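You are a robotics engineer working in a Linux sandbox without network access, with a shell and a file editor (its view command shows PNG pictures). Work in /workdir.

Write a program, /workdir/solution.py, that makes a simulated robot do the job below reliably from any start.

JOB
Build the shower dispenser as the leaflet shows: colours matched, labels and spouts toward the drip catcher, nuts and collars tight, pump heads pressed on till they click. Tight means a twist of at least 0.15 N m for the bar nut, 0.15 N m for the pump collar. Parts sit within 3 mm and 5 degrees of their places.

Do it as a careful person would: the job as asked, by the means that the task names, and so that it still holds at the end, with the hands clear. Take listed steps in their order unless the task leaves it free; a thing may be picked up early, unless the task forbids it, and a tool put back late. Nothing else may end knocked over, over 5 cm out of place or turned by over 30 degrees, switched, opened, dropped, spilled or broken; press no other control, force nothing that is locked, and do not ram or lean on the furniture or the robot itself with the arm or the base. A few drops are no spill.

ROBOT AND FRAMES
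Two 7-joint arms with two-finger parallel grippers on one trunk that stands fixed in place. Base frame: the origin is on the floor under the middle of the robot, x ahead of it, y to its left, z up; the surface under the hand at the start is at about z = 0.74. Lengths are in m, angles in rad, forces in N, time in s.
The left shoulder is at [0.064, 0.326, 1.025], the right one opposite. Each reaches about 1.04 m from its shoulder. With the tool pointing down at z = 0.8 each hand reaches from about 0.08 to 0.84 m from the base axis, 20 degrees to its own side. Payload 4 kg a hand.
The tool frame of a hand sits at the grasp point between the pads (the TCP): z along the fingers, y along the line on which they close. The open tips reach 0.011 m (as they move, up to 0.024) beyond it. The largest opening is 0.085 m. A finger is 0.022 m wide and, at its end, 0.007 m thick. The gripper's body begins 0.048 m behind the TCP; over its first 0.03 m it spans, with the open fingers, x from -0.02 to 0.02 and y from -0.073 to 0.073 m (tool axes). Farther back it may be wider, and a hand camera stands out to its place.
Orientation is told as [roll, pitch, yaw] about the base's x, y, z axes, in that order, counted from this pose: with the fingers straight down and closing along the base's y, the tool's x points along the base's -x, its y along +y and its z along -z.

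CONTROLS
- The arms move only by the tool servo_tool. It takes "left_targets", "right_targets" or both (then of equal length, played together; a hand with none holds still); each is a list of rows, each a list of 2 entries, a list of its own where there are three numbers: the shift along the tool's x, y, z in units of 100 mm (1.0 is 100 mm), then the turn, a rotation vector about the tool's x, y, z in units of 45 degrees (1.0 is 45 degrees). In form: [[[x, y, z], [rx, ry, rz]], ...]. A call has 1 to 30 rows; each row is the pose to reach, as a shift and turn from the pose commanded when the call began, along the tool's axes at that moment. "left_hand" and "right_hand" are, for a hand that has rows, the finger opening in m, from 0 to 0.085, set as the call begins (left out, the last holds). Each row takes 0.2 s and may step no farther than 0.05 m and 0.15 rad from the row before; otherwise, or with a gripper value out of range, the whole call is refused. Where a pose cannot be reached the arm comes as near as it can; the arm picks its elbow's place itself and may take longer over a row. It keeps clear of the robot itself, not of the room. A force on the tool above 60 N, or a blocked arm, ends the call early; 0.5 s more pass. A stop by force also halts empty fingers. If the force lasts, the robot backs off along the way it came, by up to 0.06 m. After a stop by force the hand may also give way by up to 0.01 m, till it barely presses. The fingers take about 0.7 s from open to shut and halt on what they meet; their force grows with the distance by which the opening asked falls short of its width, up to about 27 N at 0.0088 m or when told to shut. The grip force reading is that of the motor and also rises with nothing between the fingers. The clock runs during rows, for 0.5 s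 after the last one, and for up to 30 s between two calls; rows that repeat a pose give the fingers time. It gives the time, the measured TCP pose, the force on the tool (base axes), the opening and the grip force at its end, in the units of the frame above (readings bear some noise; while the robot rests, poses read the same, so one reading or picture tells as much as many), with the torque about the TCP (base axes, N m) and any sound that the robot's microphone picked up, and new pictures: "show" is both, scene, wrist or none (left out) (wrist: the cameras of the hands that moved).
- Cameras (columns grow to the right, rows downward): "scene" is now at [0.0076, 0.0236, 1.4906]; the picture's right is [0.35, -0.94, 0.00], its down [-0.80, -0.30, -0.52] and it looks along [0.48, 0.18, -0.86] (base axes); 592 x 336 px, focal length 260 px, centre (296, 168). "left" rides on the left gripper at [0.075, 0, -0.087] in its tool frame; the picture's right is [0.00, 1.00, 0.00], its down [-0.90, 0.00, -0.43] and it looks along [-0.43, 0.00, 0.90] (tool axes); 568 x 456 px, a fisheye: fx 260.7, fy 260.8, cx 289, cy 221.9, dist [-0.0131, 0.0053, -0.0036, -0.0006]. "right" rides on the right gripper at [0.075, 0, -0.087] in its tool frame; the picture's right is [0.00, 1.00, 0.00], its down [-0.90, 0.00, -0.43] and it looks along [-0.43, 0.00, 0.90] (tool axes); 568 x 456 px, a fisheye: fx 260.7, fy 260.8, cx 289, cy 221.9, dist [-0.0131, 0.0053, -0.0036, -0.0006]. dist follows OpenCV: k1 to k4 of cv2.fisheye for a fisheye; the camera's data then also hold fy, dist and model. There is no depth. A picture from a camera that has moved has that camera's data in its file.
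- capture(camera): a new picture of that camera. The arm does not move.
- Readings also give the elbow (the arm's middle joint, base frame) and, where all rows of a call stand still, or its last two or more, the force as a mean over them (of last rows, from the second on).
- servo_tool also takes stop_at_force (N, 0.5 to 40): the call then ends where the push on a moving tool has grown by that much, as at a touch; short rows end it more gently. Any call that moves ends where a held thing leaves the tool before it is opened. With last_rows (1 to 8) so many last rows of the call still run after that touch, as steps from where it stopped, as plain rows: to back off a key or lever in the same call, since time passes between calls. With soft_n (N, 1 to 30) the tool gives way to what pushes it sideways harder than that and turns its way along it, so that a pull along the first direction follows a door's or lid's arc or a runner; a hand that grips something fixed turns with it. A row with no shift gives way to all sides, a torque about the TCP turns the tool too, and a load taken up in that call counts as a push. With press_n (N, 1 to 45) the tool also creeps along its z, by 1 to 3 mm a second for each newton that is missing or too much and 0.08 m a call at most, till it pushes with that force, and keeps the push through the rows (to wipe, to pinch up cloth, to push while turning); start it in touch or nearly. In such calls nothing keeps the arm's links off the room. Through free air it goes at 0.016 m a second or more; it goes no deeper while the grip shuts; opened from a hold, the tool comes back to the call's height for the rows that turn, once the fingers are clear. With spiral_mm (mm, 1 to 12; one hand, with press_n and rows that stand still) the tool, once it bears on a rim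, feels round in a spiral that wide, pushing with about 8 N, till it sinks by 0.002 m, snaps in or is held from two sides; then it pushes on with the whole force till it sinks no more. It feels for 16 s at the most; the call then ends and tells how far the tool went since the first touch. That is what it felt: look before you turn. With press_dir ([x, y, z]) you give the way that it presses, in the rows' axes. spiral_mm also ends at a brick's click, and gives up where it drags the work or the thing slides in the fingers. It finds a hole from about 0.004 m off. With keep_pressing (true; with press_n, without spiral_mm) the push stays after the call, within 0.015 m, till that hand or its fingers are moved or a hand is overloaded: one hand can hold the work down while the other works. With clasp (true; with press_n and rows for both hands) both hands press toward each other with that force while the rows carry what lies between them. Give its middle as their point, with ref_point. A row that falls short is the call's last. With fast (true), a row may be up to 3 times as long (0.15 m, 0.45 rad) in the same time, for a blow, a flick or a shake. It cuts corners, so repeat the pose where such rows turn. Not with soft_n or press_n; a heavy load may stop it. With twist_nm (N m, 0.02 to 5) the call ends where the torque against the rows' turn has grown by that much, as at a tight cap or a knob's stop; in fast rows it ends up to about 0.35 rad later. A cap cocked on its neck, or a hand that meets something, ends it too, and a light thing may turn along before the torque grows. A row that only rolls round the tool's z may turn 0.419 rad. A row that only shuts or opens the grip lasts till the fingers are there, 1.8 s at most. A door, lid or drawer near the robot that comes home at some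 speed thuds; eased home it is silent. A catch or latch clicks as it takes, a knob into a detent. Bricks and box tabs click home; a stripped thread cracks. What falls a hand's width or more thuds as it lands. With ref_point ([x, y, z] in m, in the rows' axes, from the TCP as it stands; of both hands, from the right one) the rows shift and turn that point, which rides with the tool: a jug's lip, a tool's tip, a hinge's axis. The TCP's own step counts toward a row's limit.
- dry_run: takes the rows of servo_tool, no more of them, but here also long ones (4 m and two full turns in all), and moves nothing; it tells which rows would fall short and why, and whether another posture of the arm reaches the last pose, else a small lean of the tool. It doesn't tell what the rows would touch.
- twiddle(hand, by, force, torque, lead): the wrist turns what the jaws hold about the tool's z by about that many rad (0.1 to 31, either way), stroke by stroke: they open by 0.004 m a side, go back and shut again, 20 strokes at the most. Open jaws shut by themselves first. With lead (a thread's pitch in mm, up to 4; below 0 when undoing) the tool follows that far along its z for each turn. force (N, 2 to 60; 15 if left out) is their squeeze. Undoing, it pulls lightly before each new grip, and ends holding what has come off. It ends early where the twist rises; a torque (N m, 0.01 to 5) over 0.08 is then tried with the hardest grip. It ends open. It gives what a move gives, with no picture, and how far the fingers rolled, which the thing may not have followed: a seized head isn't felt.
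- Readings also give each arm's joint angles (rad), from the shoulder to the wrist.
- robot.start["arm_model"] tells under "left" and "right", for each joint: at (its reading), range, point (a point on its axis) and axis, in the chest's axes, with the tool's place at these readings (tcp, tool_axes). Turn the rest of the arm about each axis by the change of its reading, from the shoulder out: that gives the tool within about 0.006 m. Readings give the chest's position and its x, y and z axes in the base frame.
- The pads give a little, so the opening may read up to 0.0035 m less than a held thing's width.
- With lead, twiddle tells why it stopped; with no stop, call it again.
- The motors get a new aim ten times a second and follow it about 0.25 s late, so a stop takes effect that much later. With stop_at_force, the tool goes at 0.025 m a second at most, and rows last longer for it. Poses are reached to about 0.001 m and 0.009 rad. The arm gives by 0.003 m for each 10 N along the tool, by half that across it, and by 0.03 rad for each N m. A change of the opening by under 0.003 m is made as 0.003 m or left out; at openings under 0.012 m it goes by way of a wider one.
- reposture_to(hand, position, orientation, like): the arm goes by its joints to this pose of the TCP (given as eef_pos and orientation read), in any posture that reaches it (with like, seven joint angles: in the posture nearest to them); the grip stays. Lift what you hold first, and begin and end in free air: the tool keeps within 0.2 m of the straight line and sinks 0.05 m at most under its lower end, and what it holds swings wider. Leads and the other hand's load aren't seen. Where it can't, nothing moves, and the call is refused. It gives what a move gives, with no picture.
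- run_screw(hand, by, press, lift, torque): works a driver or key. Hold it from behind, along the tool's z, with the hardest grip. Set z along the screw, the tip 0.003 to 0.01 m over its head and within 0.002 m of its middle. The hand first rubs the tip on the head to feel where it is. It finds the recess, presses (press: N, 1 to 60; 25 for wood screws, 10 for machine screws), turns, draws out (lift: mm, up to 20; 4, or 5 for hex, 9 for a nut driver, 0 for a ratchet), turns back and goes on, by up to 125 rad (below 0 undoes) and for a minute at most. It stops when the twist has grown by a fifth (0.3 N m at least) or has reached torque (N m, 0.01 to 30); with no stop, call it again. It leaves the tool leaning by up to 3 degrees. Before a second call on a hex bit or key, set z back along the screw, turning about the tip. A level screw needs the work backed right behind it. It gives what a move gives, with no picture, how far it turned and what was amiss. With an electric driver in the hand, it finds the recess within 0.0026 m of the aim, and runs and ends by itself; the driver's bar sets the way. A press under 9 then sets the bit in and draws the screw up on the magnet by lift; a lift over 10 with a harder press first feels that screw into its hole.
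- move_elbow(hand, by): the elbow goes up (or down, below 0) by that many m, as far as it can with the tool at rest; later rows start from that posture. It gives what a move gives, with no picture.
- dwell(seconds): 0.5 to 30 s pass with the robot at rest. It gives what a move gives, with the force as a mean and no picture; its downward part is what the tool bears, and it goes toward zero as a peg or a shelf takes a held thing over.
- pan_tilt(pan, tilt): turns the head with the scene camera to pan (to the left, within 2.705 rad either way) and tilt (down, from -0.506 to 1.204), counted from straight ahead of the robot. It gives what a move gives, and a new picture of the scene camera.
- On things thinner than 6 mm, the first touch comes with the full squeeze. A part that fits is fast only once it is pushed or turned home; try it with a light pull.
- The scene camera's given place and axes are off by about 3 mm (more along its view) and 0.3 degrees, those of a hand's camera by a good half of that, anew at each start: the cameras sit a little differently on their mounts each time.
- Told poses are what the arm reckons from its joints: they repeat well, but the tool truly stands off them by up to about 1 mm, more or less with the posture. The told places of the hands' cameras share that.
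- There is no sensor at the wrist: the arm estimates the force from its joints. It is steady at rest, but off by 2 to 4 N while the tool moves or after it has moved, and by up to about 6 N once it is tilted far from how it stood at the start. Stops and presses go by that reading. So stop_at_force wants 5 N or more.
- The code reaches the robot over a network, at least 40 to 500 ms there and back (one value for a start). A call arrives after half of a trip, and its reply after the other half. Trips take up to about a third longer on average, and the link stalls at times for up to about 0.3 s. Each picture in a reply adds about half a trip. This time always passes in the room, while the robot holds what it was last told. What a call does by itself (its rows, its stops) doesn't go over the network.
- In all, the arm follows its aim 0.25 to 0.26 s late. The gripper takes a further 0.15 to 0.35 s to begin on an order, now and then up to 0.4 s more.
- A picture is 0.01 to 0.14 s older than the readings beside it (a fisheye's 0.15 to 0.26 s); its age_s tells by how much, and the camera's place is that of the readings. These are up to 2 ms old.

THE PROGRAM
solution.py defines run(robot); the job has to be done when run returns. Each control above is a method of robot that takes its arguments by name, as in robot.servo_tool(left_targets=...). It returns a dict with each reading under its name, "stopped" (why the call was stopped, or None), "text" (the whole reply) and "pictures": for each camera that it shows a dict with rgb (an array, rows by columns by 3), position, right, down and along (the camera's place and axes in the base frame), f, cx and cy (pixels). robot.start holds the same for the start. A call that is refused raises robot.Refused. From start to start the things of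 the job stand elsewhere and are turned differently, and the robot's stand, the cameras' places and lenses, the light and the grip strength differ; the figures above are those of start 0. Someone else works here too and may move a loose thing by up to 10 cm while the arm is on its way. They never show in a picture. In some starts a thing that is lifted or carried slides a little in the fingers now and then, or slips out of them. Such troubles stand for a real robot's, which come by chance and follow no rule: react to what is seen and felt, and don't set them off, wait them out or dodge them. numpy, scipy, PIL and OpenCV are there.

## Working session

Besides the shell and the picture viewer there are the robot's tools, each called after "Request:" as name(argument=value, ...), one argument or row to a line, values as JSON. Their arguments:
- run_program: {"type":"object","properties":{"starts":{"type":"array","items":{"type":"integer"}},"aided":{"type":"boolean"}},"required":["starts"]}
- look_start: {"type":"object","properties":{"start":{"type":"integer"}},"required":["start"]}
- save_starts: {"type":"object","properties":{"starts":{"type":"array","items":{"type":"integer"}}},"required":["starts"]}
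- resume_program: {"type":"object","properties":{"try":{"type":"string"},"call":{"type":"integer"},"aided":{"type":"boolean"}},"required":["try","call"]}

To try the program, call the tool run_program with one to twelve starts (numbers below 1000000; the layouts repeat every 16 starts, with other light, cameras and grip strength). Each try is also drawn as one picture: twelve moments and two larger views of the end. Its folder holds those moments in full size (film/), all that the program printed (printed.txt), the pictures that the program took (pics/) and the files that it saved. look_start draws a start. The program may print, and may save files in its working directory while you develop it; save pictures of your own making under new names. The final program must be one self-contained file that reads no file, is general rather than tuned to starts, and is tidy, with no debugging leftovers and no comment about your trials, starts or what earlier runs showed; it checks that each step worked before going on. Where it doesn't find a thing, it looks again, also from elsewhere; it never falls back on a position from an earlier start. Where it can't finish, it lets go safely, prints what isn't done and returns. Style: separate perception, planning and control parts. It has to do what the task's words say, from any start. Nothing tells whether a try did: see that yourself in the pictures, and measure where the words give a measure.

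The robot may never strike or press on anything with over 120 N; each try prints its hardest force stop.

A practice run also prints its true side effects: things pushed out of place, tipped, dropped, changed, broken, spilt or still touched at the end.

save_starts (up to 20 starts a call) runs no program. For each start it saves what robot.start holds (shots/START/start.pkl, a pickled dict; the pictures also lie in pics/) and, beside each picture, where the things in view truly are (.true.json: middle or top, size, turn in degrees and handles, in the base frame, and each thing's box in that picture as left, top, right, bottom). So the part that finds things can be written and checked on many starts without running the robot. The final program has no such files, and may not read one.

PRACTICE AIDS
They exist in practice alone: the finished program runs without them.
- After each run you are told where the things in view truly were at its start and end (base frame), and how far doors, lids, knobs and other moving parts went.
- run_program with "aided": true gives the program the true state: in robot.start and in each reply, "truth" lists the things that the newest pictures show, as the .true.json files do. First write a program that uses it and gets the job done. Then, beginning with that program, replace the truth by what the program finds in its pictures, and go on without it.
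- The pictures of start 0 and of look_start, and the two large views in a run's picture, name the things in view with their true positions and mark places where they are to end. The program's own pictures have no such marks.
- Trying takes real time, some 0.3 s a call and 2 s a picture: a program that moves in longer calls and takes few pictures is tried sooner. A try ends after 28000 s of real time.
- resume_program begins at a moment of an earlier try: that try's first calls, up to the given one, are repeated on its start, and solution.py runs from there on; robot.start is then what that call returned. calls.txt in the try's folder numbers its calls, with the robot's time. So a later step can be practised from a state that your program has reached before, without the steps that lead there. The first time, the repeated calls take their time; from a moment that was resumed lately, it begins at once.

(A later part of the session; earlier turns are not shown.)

Request:
run_program(
  starts=[173,174,175,176,177,178,179,180,181,182],
  aided=true,
)

```text
start 173: the program ran to its end; ended at 1798 s after 473 calls; force stops 0; side effects: none; picture: runs/037_start173/film.png
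truly, at the start (base frame, m): dispenser stand middle [0.453, 0.206, 0.804], turned 87.0 degrees; drip catcher middle [0.415, 0.52, 0.753], turned -90.0 degrees; locking bar middle [0.34, 0.52, 0.76], turned -90.0 degrees; shampoo flask middle [0.505, 0.435, 0.808], turned -90.0 degrees; marker ring middle [0.327, -0.07, 0.748], turned -90.0 degrees; pump core middle [0.545, -0.03, 0.812], turned -90.0 degrees; conditioner flask middle [0.505, 0.605, 0.808], turned -90.0 degrees; marker ring middle [0.327, -0.135, 0.748], turned -90.0 degrees; pump core middle [0.545, -0.1, 0.812], turned -90.0 degrees; shower gel flask middle [0.505, 0.52, 0.808], turned -90.0 degrees; marker ring middle [0.327, -0.005, 0.748], turned -90.0 degrees; pump core middle [0.545, -0.17, 0.812], turned -90.0 degrees; bar nut middle [0.327, -0.198, 0.75], turned -90.0 degrees; bar nut middle [0.392, -0.198, 0.75], turned -90.0 degrees; pump collar middle [0.392, -0.005, 0.753], turned -90.0 degrees; pump head middle [0.46, -0.038, 0.755], turned -90.0 degrees
truly, at the end (base frame, m): dispenser stand middle [0.452, 0.206, 0.804], turned 87.0 degrees; drip catcher middle [0.488, 0.205, 0.761], turned 88.0 degrees; locking bar middle [0.424, 0.206, 0.853], turned 88.0 degrees; shampoo flask middle [0.422, 0.135, 0.816], turned 88.0 degrees; marker ring middle [0.423, 0.135, 0.861], turned -122.0 degrees; pump core middle [0.337, 0.176, 0.749], turned -147.0 degrees; conditioner flask middle [0.426, 0.206, 0.816], turned 87.0 degrees; marker ring middle [0.426, 0.206, 0.861], turned -92.0 degrees; pump core middle [0.545, -0.1, 0.812], turned -90.0 degrees; shower gel flask middle [0.429, 0.279, 0.816], turned 88.0 degrees; marker ring middle [0.429, 0.28, 0.861], turned -92.0 degrees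; pump core middle [0.545, -0.17, 0.812], turned -90.0 degrees; bar nut middle [0.42, 0.085, 0.863], turned -96.0 degrees; bar nut middle [0.431, 0.329, 0.863], turned 44.0 degrees; pump collar middle [0.392, -0.005, 0.753], turned -90.0 degrees; pump head middle [0.459, -0.038, 0.755], turned -90.0 degrees
Stopped: the pump core isn't to be seen. Not done: pump core, pump core, pump core, collar, collar, collar, pump head, pump head, pump head.

start 174: the program ran to its end; ended at 2652 s after 764 calls; force stops 0; side effects: none; picture: runs/037_start174/film.png
truly, at the start (base frame, m): dispenser stand middle [0.349, 0.26, 0.804], turned -47.0 degrees; drip catcher middle [0.372, 0.569, 0.753], turned -87.0 degrees; locking bar middle [0.297, 0.566, 0.76], turned -87.0 degrees; shampoo flask middle [0.466, 0.488, 0.808], turned -87.0 degrees; marker ring middle [0.282, -0.013, 0.748], turned -92.0 degrees; pump core middle [0.502, 0.02, 0.812], turned -92.0 degrees; conditioner flask middle [0.458, 0.658, 0.808], turned -87.0 degrees; marker ring middle [0.28, -0.078, 0.748], turned -92.0 degrees; pump core middle [0.499, -0.05, 0.812], turned -92.0 degrees; shower gel flask middle [0.462, 0.573, 0.808], turned -87.0 degrees; marker ring middle [0.285, 0.052, 0.748], turned -92.0 degrees; pump core middle [0.497, -0.12, 0.812], turned -92.0 degrees; bar nut middle [0.278, -0.14, 0.75], turned -92.0 degrees; bar nut middle [0.343, -0.143, 0.75], turned -92.0 degrees; pump collar middle [0.35, 0.05, 0.753], turned -92.0 degrees; pump head middle [0.416, 0.015, 0.755], turned -92.0 degrees
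truly, at the end (base frame, m): dispenser stand middle [0.349, 0.26, 0.804], turned -48.0 degrees; drip catcher middle [0.323, 0.236, 0.761], turned 132.0 degrees; locking bar middle [0.37, 0.278, 0.853], turned 132.0 degrees; shampoo flask middle [0.321, 0.331, 0.816], turned -48.0 degrees; conditioner flask middle [0.369, 0.279, 0.816], turned -47.0 degrees; marker ring middle [0.369, 0.279, 0.861], turned -37.0 degrees; pump core middle [0.418, 0.225, 0.844], turned -43.0 degrees; shower gel flask middle [0.418, 0.225, 0.816], turned -46.0 degrees; marker ring middle [0.418, 0.225, 0.861], turned -62.0 degrees; pump core middle [0.369, 0.279, 0.844], turned -47.0 degrees; bar nut middle [0.451, 0.188, 0.863], turned -61.0 degrees; bar nut middle [0.287, 0.368, 0.863], turned -128.0 degrees; pump collar middle [0.321, 0.331, 0.876], turned -51.0 degrees; pump head middle [0.372, 0.234, 0.798], turned 4.0 degrees; pump collar middle [0.369, 0.279, 0.876], turned 29.0 degrees; pump head middle [0.414, -0.048, 0.755], turned -91.0 degrees
Stopped: the pump head isn't to be seen. Not done: pump head, pump head, pump head.

start 175: the program ran to its end; ended at 3481 s after 977 calls; force stops 0; side effects: none; picture: runs/037_start175/film.png
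truly, at the start (base frame, m): dispenser stand middle [0.516, 0.221, 0.804], turned -165.0 degrees; drip catcher middle [0.515, 0.541, 0.753], turned -87.0 degrees; locking bar middle [0.44, 0.537, 0.76], turned -87.0 degrees; shampoo flask middle [0.609, 0.46, 0.808], turned -87.0 degrees; marker ring middle [0.431, -0.058, 0.748], turned -94.0 degrees; pump core middle [0.651, -0.033, 0.812], turned -94.0 degrees; conditioner flask middle [0.601, 0.63, 0.808], turned -87.0 degrees; marker ring middle [0.426, -0.122, 0.748], turned -94.0 degrees; pump core middle [0.646, -0.103, 0.812], turned -94.0 degrees; shower gel flask middle [0.605, 0.545, 0.808], turned -87.0 degrees; marker ring middle [0.436, 0.007, 0.748], turned -94.0 degrees; pump core middle [0.641, -0.173, 0.812], turned -94.0 degrees; bar nut middle [0.422, -0.185, 0.75], turned -94.0 degrees; bar nut middle [0.487, -0.19, 0.75], turned -94.0 degrees; pump collar middle [0.5, 0.003, 0.753], turned -94.0 degrees; pump head middle [0.566, -0.035, 0.755], turned -94.0 degrees
truly, at the end (base frame, m): dispenser stand middle [0.517, 0.221, 0.804], turned -165.0 degrees; drip catcher middle [0.509, 0.256, 0.761], turned -165.0 degrees; locking bar middle [0.524, 0.195, 0.853], turned -166.0 degrees; shampoo flask middle [0.594, 0.212, 0.816], turned -165.0 degrees; marker ring middle [0.594, 0.212, 0.861], turned -44.0 degrees; pump core middle [0.523, 0.194, 0.844], turned 65.0 degrees; conditioner flask middle [0.524, 0.195, 0.816], turned -164.0 degrees; marker ring middle [0.524, 0.195, 0.861], turned -56.0 degrees; pump core middle [0.594, 0.212, 0.844], turned -77.0 degrees; shower gel flask middle [0.454, 0.176, 0.816], turned -164.0 degrees; marker ring middle [0.454, 0.177, 0.861], turned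 -16.0 degrees; pump core middle [0.454, 0.176, 0.844], turned -77.0 degrees; bar nut middle [0.642, 0.225, 0.863], turned -45.0 degrees; bar nut middle [0.406, 0.164, 0.863], turned -56.0 degrees; pump collar middle [0.594, 0.212, 0.876], turned -38.0 degrees; pump head middle [0.588, 0.231, 0.909], turned -165.0 degrees

start 176: the program ran to its end; ended at 1464 s after 379 calls; force stops 0; side effects: none; picture: runs/037_start176/film.png
truly, at the start (base frame, m): dispenser stand middle [0.419, 0.262, 0.804], turned 69.0 degrees; drip catcher middle [0.416, 0.569, 0.753], turned -90.0 degrees; locking bar middle [0.341, 0.569, 0.76], turned -90.0 degrees; shampoo flask middle [0.506, 0.484, 0.808], turned -90.0 degrees; marker ring middle [0.327, -0.02, 0.748], turned -90.0 degrees; pump core middle [0.545, 0.02, 0.812], turned -90.0 degrees; conditioner flask middle [0.506, 0.654, 0.808], turned -90.0 degrees; marker ring middle [0.327, -0.085, 0.748], turned -90.0 degrees; pump core middle [0.545, -0.05, 0.812], turned -90.0 degrees; shower gel flask middle [0.506, 0.569, 0.808], turned -90.0 degrees; marker ring middle [0.327, 0.045, 0.748], turned -90.0 degrees; pump core middle [0.545, -0.12, 0.812], turned -90.0 degrees; bar nut middle [0.327, -0.148, 0.75], turned -90.0 degrees; bar nut middle [0.392, -0.148, 0.75], turned -90.0 degrees; pump collar middle [0.392, 0.045, 0.753], turned -90.0 degrees; pump head middle [0.46, 0.012, 0.755], turned -90.0 degrees
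truly, at the end (base frame, m): dispenser stand middle [0.419, 0.262, 0.804], turned 69.0 degrees; drip catcher middle [0.453, 0.249, 0.761], turned -111.0 degrees; locking bar middle [0.394, 0.271, 0.853], turned -111.0 degrees; shampoo flask middle [0.369, 0.204, 0.816], turned 69.0 degrees; marker ring middle [0.369, 0.204, 0.861], turned -109.0 degrees; pump core middle [0.425, 0.225, 0.815], turned -126.0 degrees; conditioner flask middle [0.394, 0.271, 0.816], turned 69.0 degrees; marker ring middle [0.394, 0.272, 0.861], turned -95.0 degrees; pump core middle [0.545, -0.05, 0.812], turned -90.0 degrees; shower gel flask middle [0.419, 0.339, 0.816], turned 69.0 degrees; marker ring middle [0.419, 0.338, 0.861], turned -21.0 degrees; pump core middle [0.545, -0.12, 0.812], turned -90.0 degrees; bar nut middle [0.351, 0.158, 0.863], turned -119.0 degrees; bar nut middle [0.438, 0.386, 0.863], turned -9.0 degrees; pump collar middle [0.392, 0.045, 0.753], turned -90.0 degrees; pump head middle [0.46, 0.012, 0.755], turned -90.0 degrees
Stopped: the pump core isn't to be seen. Not done: pump core, pump core, pump core, collar, collar, collar, pump head, pump head, pump head.

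start 177: the program ran to its end; ended at 2188 s after 606 calls; force stops 0; side effects: none; picture: runs/037_start177/film.png
truly, at the start (base frame, m): dispenser stand middle [0.45, 0.269, 0.804], turned -23.0 degrees; drip catcher middle [0.419, 0.621, 0.753], turned -88.0 degrees; locking bar middle [0.344, 0.619, 0.76], turned -88.0 degrees; shampoo flask middle [0.512, 0.54, 0.808], turned -88.0 degrees; marker ring middle [0.327, 0.03, 0.748], turned -90.0 degrees; pump core middle [0.545, 0.07, 0.812], turned -90.0 degrees; conditioner flask middle [0.506, 0.709, 0.808], turned -88.0 degrees; marker ring middle [0.327, -0.035, 0.748], turned -90.0 degrees; pump core middle [0.545, 0.0, 0.812], turned -90.0 degrees; shower gel flask middle [0.509, 0.625, 0.808], turned -88.0 degrees; marker ring middle [0.327, 0.095, 0.748], turned -90.0 degrees; pump core middle [0.545, -0.07, 0.812], turned -90.0 degrees; bar nut middle [0.327, -0.098, 0.75], turned -90.0 degrees; bar nut middle [0.392, -0.098, 0.75], turned -90.0 degrees; pump collar middle [0.392, 0.095, 0.753], turned -90.0 degrees; pump head middle [0.46, 0.062, 0.755], turned -90.0 degrees
truly, at the end (base frame, m): dispenser stand middle [0.45, 0.269, 0.804], turned -23.0 degrees; drip catcher middle [0.436, 0.237, 0.761], turned 157.0 degrees; locking bar middle [0.462, 0.294, 0.853], turned 157.0 degrees; shampoo flask middle [0.395, 0.323, 0.816], turned -23.0 degrees; marker ring middle [0.394, 0.322, 0.861], turned -83.0 degrees; conditioner flask middle [0.461, 0.294, 0.816], turned -22.0 degrees; marker ring middle [0.46, 0.294, 0.861], turned -67.0 degrees; pump core middle [0.461, 0.294, 0.844], turned -69.0 degrees; shower gel flask middle [0.527, 0.266, 0.816],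 turned -22.0 degrees; marker ring middle [0.527, 0.266, 0.861], turned -54.0 degrees; pump core middle [0.527, 0.266, 0.844], turned -52.0 degrees; bar nut middle [0.349, 0.342, 0.863], turned -43.0 degrees; bar nut middle [0.573, 0.246, 0.863], turned -42.0 degrees; pump collar middle [0.527, 0.266, 0.876], turned -100.0 degrees; pump head middle [0.39, 0.284, 0.795], turned -23.0 degrees; pump collar middle [0.461, 0.294, 0.876], turned 92.0 degrees
Stopped: the pump head isn't to be seen. Not done: pump head, pump head, pump head.

start 178: the program ran to its end; ended at 2606 s after 741 calls; force stops 0; side effects: none; picture: runs/037_start178/film.png
truly, at the start (base frame, m): dispenser stand middle [0.507, 0.106, 0.804], turned -101.0 degrees; drip catcher middle [0.465, 0.42, 0.753], turned -90.0 degrees; locking bar middle [0.39, 0.42, 0.76], turned -90.0 degrees; shampoo flask middle [0.555, 0.335, 0.808], turned -90.0 degrees; marker ring middle [0.377, -0.17, 0.748], turned -90.0 degrees; pump core middle [0.595, -0.13, 0.812], turned -90.0 degrees; conditioner flask middle [0.555, 0.505, 0.808], turned -90.0 degrees; marker ring middle [0.377, -0.235, 0.748], turned -90.0 degrees; pump core middle [0.595, -0.2, 0.812], turned -90.0 degrees; shower gel flask middle [0.555, 0.42, 0.808], turned -90.0 degrees; marker ring middle [0.377, -0.105, 0.748], turned -90.0 degrees; pump core middle [0.595, -0.27, 0.812], turned -90.0 degrees; bar nut middle [0.377, -0.298, 0.75], turned -90.0 degrees; bar nut middle [0.442, -0.298, 0.75], turned -90.0 degrees; pump collar middle [0.442, -0.105, 0.753], turned -90.0 degrees; pump head middle [0.51, -0.138, 0.755], turned -90.0 degrees
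truly, at the end (base frame, m): dispenser stand middle [0.507, 0.105, 0.804], turned -101.0 degrees; drip catcher middle [0.471, 0.112, 0.761], turned 79.0 degrees; locking bar middle [0.533, 0.099, 0.853], turned 79.0 degrees; shampoo flask middle [0.547, 0.171, 0.816], turned -100.0 degrees; marker ring middle [0.547, 0.171, 0.861], turned -11.0 degrees; pump core middle [0.548, 0.171, 0.844], turned -56.0 degrees; conditioner flask middle [0.533, 0.1, 0.816], turned -99.0 degrees; marker ring middle [0.533, 0.1, 0.861], turned -71.0 degrees; pump core middle [0.533, 0.1, 0.844], turned -71.0 degrees; shower gel flask middle [0.519, 0.029, 0.816], turned -100.0 degrees; marker ring middle [0.519, 0.03, 0.861], turned -116.0 degrees; pump core middle [0.52, 0.029, 0.844], turned -70.0 degrees; bar nut middle [0.557, 0.22, 0.863], turned -17.0 degrees; bar nut middle [0.51, -0.02, 0.863], turned -104.0 degrees; pump collar middle [0.547, 0.171, 0.876], turned -56.0 degrees; pump head middle [0.528, 0.175, 0.909], turned -101.0 degrees
Stopped: the pump head is lost. Not done: pump head, pump head.

start 179: the program ran to its end; ended at 1719 s after 485 calls; force stops 0; side effects: none; picture: runs/037_start179/film.png
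truly, at the start (base frame, m): dispenser stand middle [0.449, 0.211, 0.804], turned 44.0 degrees; drip catcher middle [0.407, 0.554, 0.753], turned 92.0 degrees; locking bar middle [0.34, 0.52, 0.76], turned -90.0 degrees; shampoo flask middle [0.505, 0.435, 0.808], turned -90.0 degrees; marker ring middle [0.336, -0.056, 0.748], turned -90.0 degrees; pump core middle [0.554, -0.016, 0.812], turned -90.0 degrees; conditioner flask middle [0.505, 0.605, 0.808], turned -90.0 degrees; marker ring middle [0.336, -0.121, 0.748], turned -90.0 degrees; pump core middle [0.554, -0.086, 0.812], turned -90.0 degrees; shower gel flask middle [0.505, 0.52, 0.808], turned -90.0 degrees; marker ring middle [0.336, 0.009, 0.748], turned -90.0 degrees; pump core middle [0.554, -0.156, 0.812], turned -90.0 degrees; bar nut middle [0.336, -0.184, 0.75], turned -90.0 degrees; bar nut middle [0.401, -0.184, 0.75], turned -90.0 degrees; pump collar middle [0.401, 0.009, 0.753], turned -90.0 degrees; pump head middle [0.469, -0.024, 0.755], turned -90.0 degrees
truly, at the end (base frame, m): dispenser stand middle [0.449, 0.211, 0.804], turned 44.0 degrees; drip catcher middle [0.474, 0.184, 0.761], turned 44.0 degrees; locking bar middle [0.43, 0.23, 0.853], turned -136.0 degrees; shampoo flask middle [0.379, 0.18, 0.816], turned 44.0 degrees; marker ring middle [0.379, 0.18, 0.861], turned -33.0 degrees; pump core middle [0.379, 0.18, 0.844], turned -89.0 degrees; conditioner flask middle [0.43, 0.23, 0.816], turned 45.0 degrees; marker ring middle [0.43, 0.231, 0.861], turned -75.0 degrees; pump core middle [0.431, 0.23, 0.844], turned -61.0 degrees; shower gel flask middle [0.482, 0.28, 0.816], turned 44.0 degrees; marker ring middle [0.482, 0.281, 0.861], turned -32.0 degrees;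 pump core middle [0.482, 0.28, 0.844], turned -18.0 degrees; bar nut middle [0.342, 0.145, 0.863], turned -23.0 degrees; bar nut middle [0.518, 0.315, 0.863], turned 10.0 degrees; pump collar middle [0.379, 0.18, 0.876], turned -68.0 degrees; pump head middle [0.393, 0.166, 0.91], turned 44.0 degrees

start 180: the program ran to its end; ended at 1349 s after 398 calls; force stops 0; side effects: none; picture: runs/037_start180/film.png
truly, at the start (base frame, m): dispenser stand middle [0.461, 0.214, 0.804], turned -91.0 degrees; drip catcher middle [0.415, 0.52, 0.753], turned -90.0 degrees; locking bar middle [0.34, 0.52, 0.76], turned -90.0 degrees; shampoo flask middle [0.505, 0.435, 0.808], turned -90.0 degrees; marker ring middle [0.328, -0.062, 0.748], turned -87.0 degrees; pump core middle [0.544, -0.011, 0.812], turned -87.0 degrees; conditioner flask middle [0.505, 0.605, 0.808], turned -90.0 degrees; marker ring middle [0.331, -0.127, 0.748], turned -87.0 degrees; pump core middle [0.548, -0.081, 0.812], turned -87.0 degrees; shower gel flask middle [0.505, 0.52, 0.808], turned -90.0 degrees; marker ring middle [0.325, 0.003, 0.748], turned -87.0 degrees; pump core middle [0.551, -0.151, 0.812], turned -87.0 degrees; bar nut middle [0.335, -0.19, 0.75], turned -87.0 degrees; bar nut middle [0.4, -0.187, 0.75], turned -87.0 degrees; pump collar middle [0.39, 0.006, 0.753], turned -87.0 degrees; pump head middle [0.459, -0.024, 0.755], turned -87.0 degrees
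truly, at the end (base frame, m): dispenser stand middle [0.462, 0.214, 0.804], turned -91.0 degrees; drip catcher middle [0.426, 0.216, 0.761], turned 89.0 degrees; locking bar middle [0.488, 0.215, 0.853], turned 89.0 degrees; shampoo flask middle [0.49, 0.287, 0.816], turned -91.0 degrees; marker ring middle [0.491, 0.287, 0.861], turned -103.0 degrees; pump core middle [0.489, 0.215, 0.844], turned -60.0 degrees; conditioner flask middle [0.489, 0.215, 0.816], turned -91.0 degrees; marker ring middle [0.489, 0.214, 0.861], turned -100.0 degrees; pump core middle [0.491, 0.287, 0.844], turned -46.0 degrees; shower gel flask middle [0.488, 0.143, 0.816], turned -90.0 degrees; marker ring middle [0.488, 0.143, 0.861], turned -83.0 degrees; pump core middle [0.385, 0.143, 0.764], turned -155.0 degrees; bar nut middle [0.49, 0.336, 0.863], turned 13.0 degrees; bar nut middle [0.487, 0.092, 0.863], turned -107.0 degrees; pump collar middle [0.39, 0.007, 0.753], turned -87.0 degrees; pump head middle [0.459, -0.022, 0.755], turned -87.0 degrees
Stopped: the pump core isn't to be seen. Not done: pump core, collar, collar, collar, pump head, pump head, pump head.

start 181: the program ran to its end; ended at 2487 s after 668 calls; force stops 0; side effects: none; picture: runs/037_start181/film.png
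truly, at the start (base frame, m): dispenser stand middle [0.463, 0.141, 0.804], turned -153.0 degrees; drip catcher middle [0.468, 0.455, 0.753], turned -90.0 degrees; locking bar middle [0.393, 0.455, 0.76], turned -90.0 degrees; shampoo flask middle [0.559, 0.371, 0.808], turned -90.0 degrees; marker ring middle [0.377, -0.12, 0.748], turned -90.0 degrees; pump core middle [0.595, -0.08, 0.812], turned -90.0 degrees; conditioner flask middle [0.558, 0.541, 0.808], turned -90.0 degrees; marker ring middle [0.377, -0.185, 0.748], turned -90.0 degrees; pump core middle [0.595, -0.15, 0.812], turned -90.0 degrees; shower gel flask middle [0.558, 0.456, 0.808], turned -90.0 degrees; marker ring middle [0.377, -0.055, 0.748], turned -90.0 degrees; pump core middle [0.595, -0.22, 0.812], turned -90.0 degrees; bar nut middle [0.377, -0.248, 0.75], turned -90.0 degrees; bar nut middle [0.442, -0.248, 0.75], turned -90.0 degrees; pump collar middle [0.442, -0.055, 0.753], turned -90.0 degrees; pump head middle [0.51, -0.088, 0.755], turned -90.0 degrees
truly, at the end (base frame, m): dispenser stand middle [0.463, 0.141, 0.804], turned -153.0 degrees; drip catcher middle [0.447, 0.172, 0.761], turned -153.0 degrees; locking bar middle [0.476, 0.117, 0.853], turned -153.0 degrees; shampoo flask middle [0.54, 0.149, 0.816], turned -152.0 degrees; marker ring middle [0.54, 0.149, 0.861], turned -54.0 degrees; pump core middle [0.54, 0.149, 0.844], turned -76.0 degrees; conditioner flask middle [0.476, 0.117, 0.816], turned -153.0 degrees; marker ring middle [0.475, 0.117, 0.861], turned -78.0 degrees; pump core middle [0.476, 0.116, 0.844], turned -77.0 degrees; shower gel flask middle [0.411, 0.084, 0.816], turned -152.0 degrees; marker ring middle [0.411, 0.084, 0.861], turned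 -51.0 degrees; pump core middle [0.411, 0.084, 0.844], turned -78.0 degrees; bar nut middle [0.584, 0.172, 0.863], turned 7.0 degrees; bar nut middle [0.366, 0.062, 0.863], turned -68.0 degrees; pump collar middle [0.54, 0.149, 0.876], turned -78.0 degrees; pump head middle [0.658, -0.056, 0.748], turned -154.0 degrees
Stopped: there was no room to grasp the pump head. Not done: pump head, pump head, pump head.

start 182: the program ran to its end; ended at 2835 s after 800 calls; force stops 0; side effects: none; picture: runs/037_start182/film.png
truly, at the start (base frame, m): dispenser stand middle [0.484, 0.226, 0.804], turned 11.0 degrees; drip catcher middle [0.467, 0.542, 0.753], turned -86.0 degrees; locking bar middle [0.393, 0.537, 0.76], turned -86.0 degrees; shampoo flask middle [0.563, 0.464, 0.808], turned -86.0 degrees; marker ring middle [0.376, -0.073, 0.748], turned -87.0 degrees; pump core middle [0.591, -0.02, 0.812], turned -87.0 degrees; conditioner flask middle [0.551, 0.634, 0.808], turned -86.0 degrees; marker ring middle [0.38, -0.137, 0.748], turned -87.0 degrees; pump core middle [0.595, -0.09, 0.812], turned -87.0 degrees; shower gel flask middle [0.557, 0.549, 0.808], turned -86.0 degrees; marker ring middle [0.372, -0.008, 0.748], turned -87.0 degrees; pump core middle [0.599, -0.16, 0.812], turned -87.0 degrees; bar nut middle [0.383, -0.2, 0.75], turned -87.0 degrees; bar nut middle [0.448, -0.197, 0.75], turned -87.0 degrees; pump collar middle [0.437, -0.004, 0.753], turned -87.0 degrees; pump head middle [0.506, -0.033, 0.755], turned -87.0 degrees
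truly, at the end (base frame, m): dispenser stand middle [0.484, 0.225, 0.804], turned 11.0 degrees; drip catcher middle [0.491, 0.19, 0.761], turned -169.0 degrees; locking bar middle [0.48, 0.251, 0.853], turned -170.0 degrees; shampoo flask middle [0.409, 0.24, 0.816], turned 11.0 degrees; marker ring middle [0.408, 0.239, 0.861], turned -20.0 degrees; pump core middle [0.409, 0.239, 0.844], turned -103.0 degrees; conditioner flask middle [0.48, 0.252, 0.816], turned 11.0 degrees; marker ring middle [0.48, 0.251, 0.861], turned -49.0 degrees; pump core middle [0.48, 0.252, 0.844], turned -48.0 degrees; shower gel flask middle [0.55, 0.265, 0.816], turned 11.0 degrees; marker ring middle [0.55, 0.266, 0.861], turned 106.0 degrees; pump core middle [0.55, 0.265, 0.844], turned -49.0 degrees; bar nut middle [0.599, 0.274, 0.863], turned -33.0 degrees; bar nut middle [0.359, 0.23, 0.863], turned -22.0 degrees; pump collar middle [0.409, 0.24, 0.876], turned -96.0 degrees; pump head middle [0.484, 0.233, 0.909], turned 11.0 degrees
```

```bash
cd /workdir; ls; ls dev; ls runs | tail -30; wc -l src/*
```

```text
dev
exp
old
pics
runs
shots
solution.py
src
start0
tab.py
base.py
build
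cal.pkl
cal0.py
extra.py
extra_drops.py
extra_inject.py
extra_inject2.py
hooks.py
inhand.pkl
lib.py
lib2.py
lint.py
mont.py
py
replay.py
rs
show.py
sub.py
sum.py
t_offsets.py
t_survey.py
tape.py
view.py
034_start155
034_start156
034_start157
034_start158
034_start159
034_start160
035_start161
035_start162
035_start163
035_start164
035_start165
035_start166
035_start167
035_start168
035_start169
035_start170
035_start171
035_start172
036_start161
036_start166
037_start173
037_start174
037_start175
037_start176
037_start177
037_start178
037_start179
037_start180
037_start181
037_start182
   348 src/a_geometry.py
   251 src/b_kit.py
   560 src/c_perception.py
   426 src/d_planning.py
   145 src/e_control.py
   572 src/f_job.py
  2302 total
```

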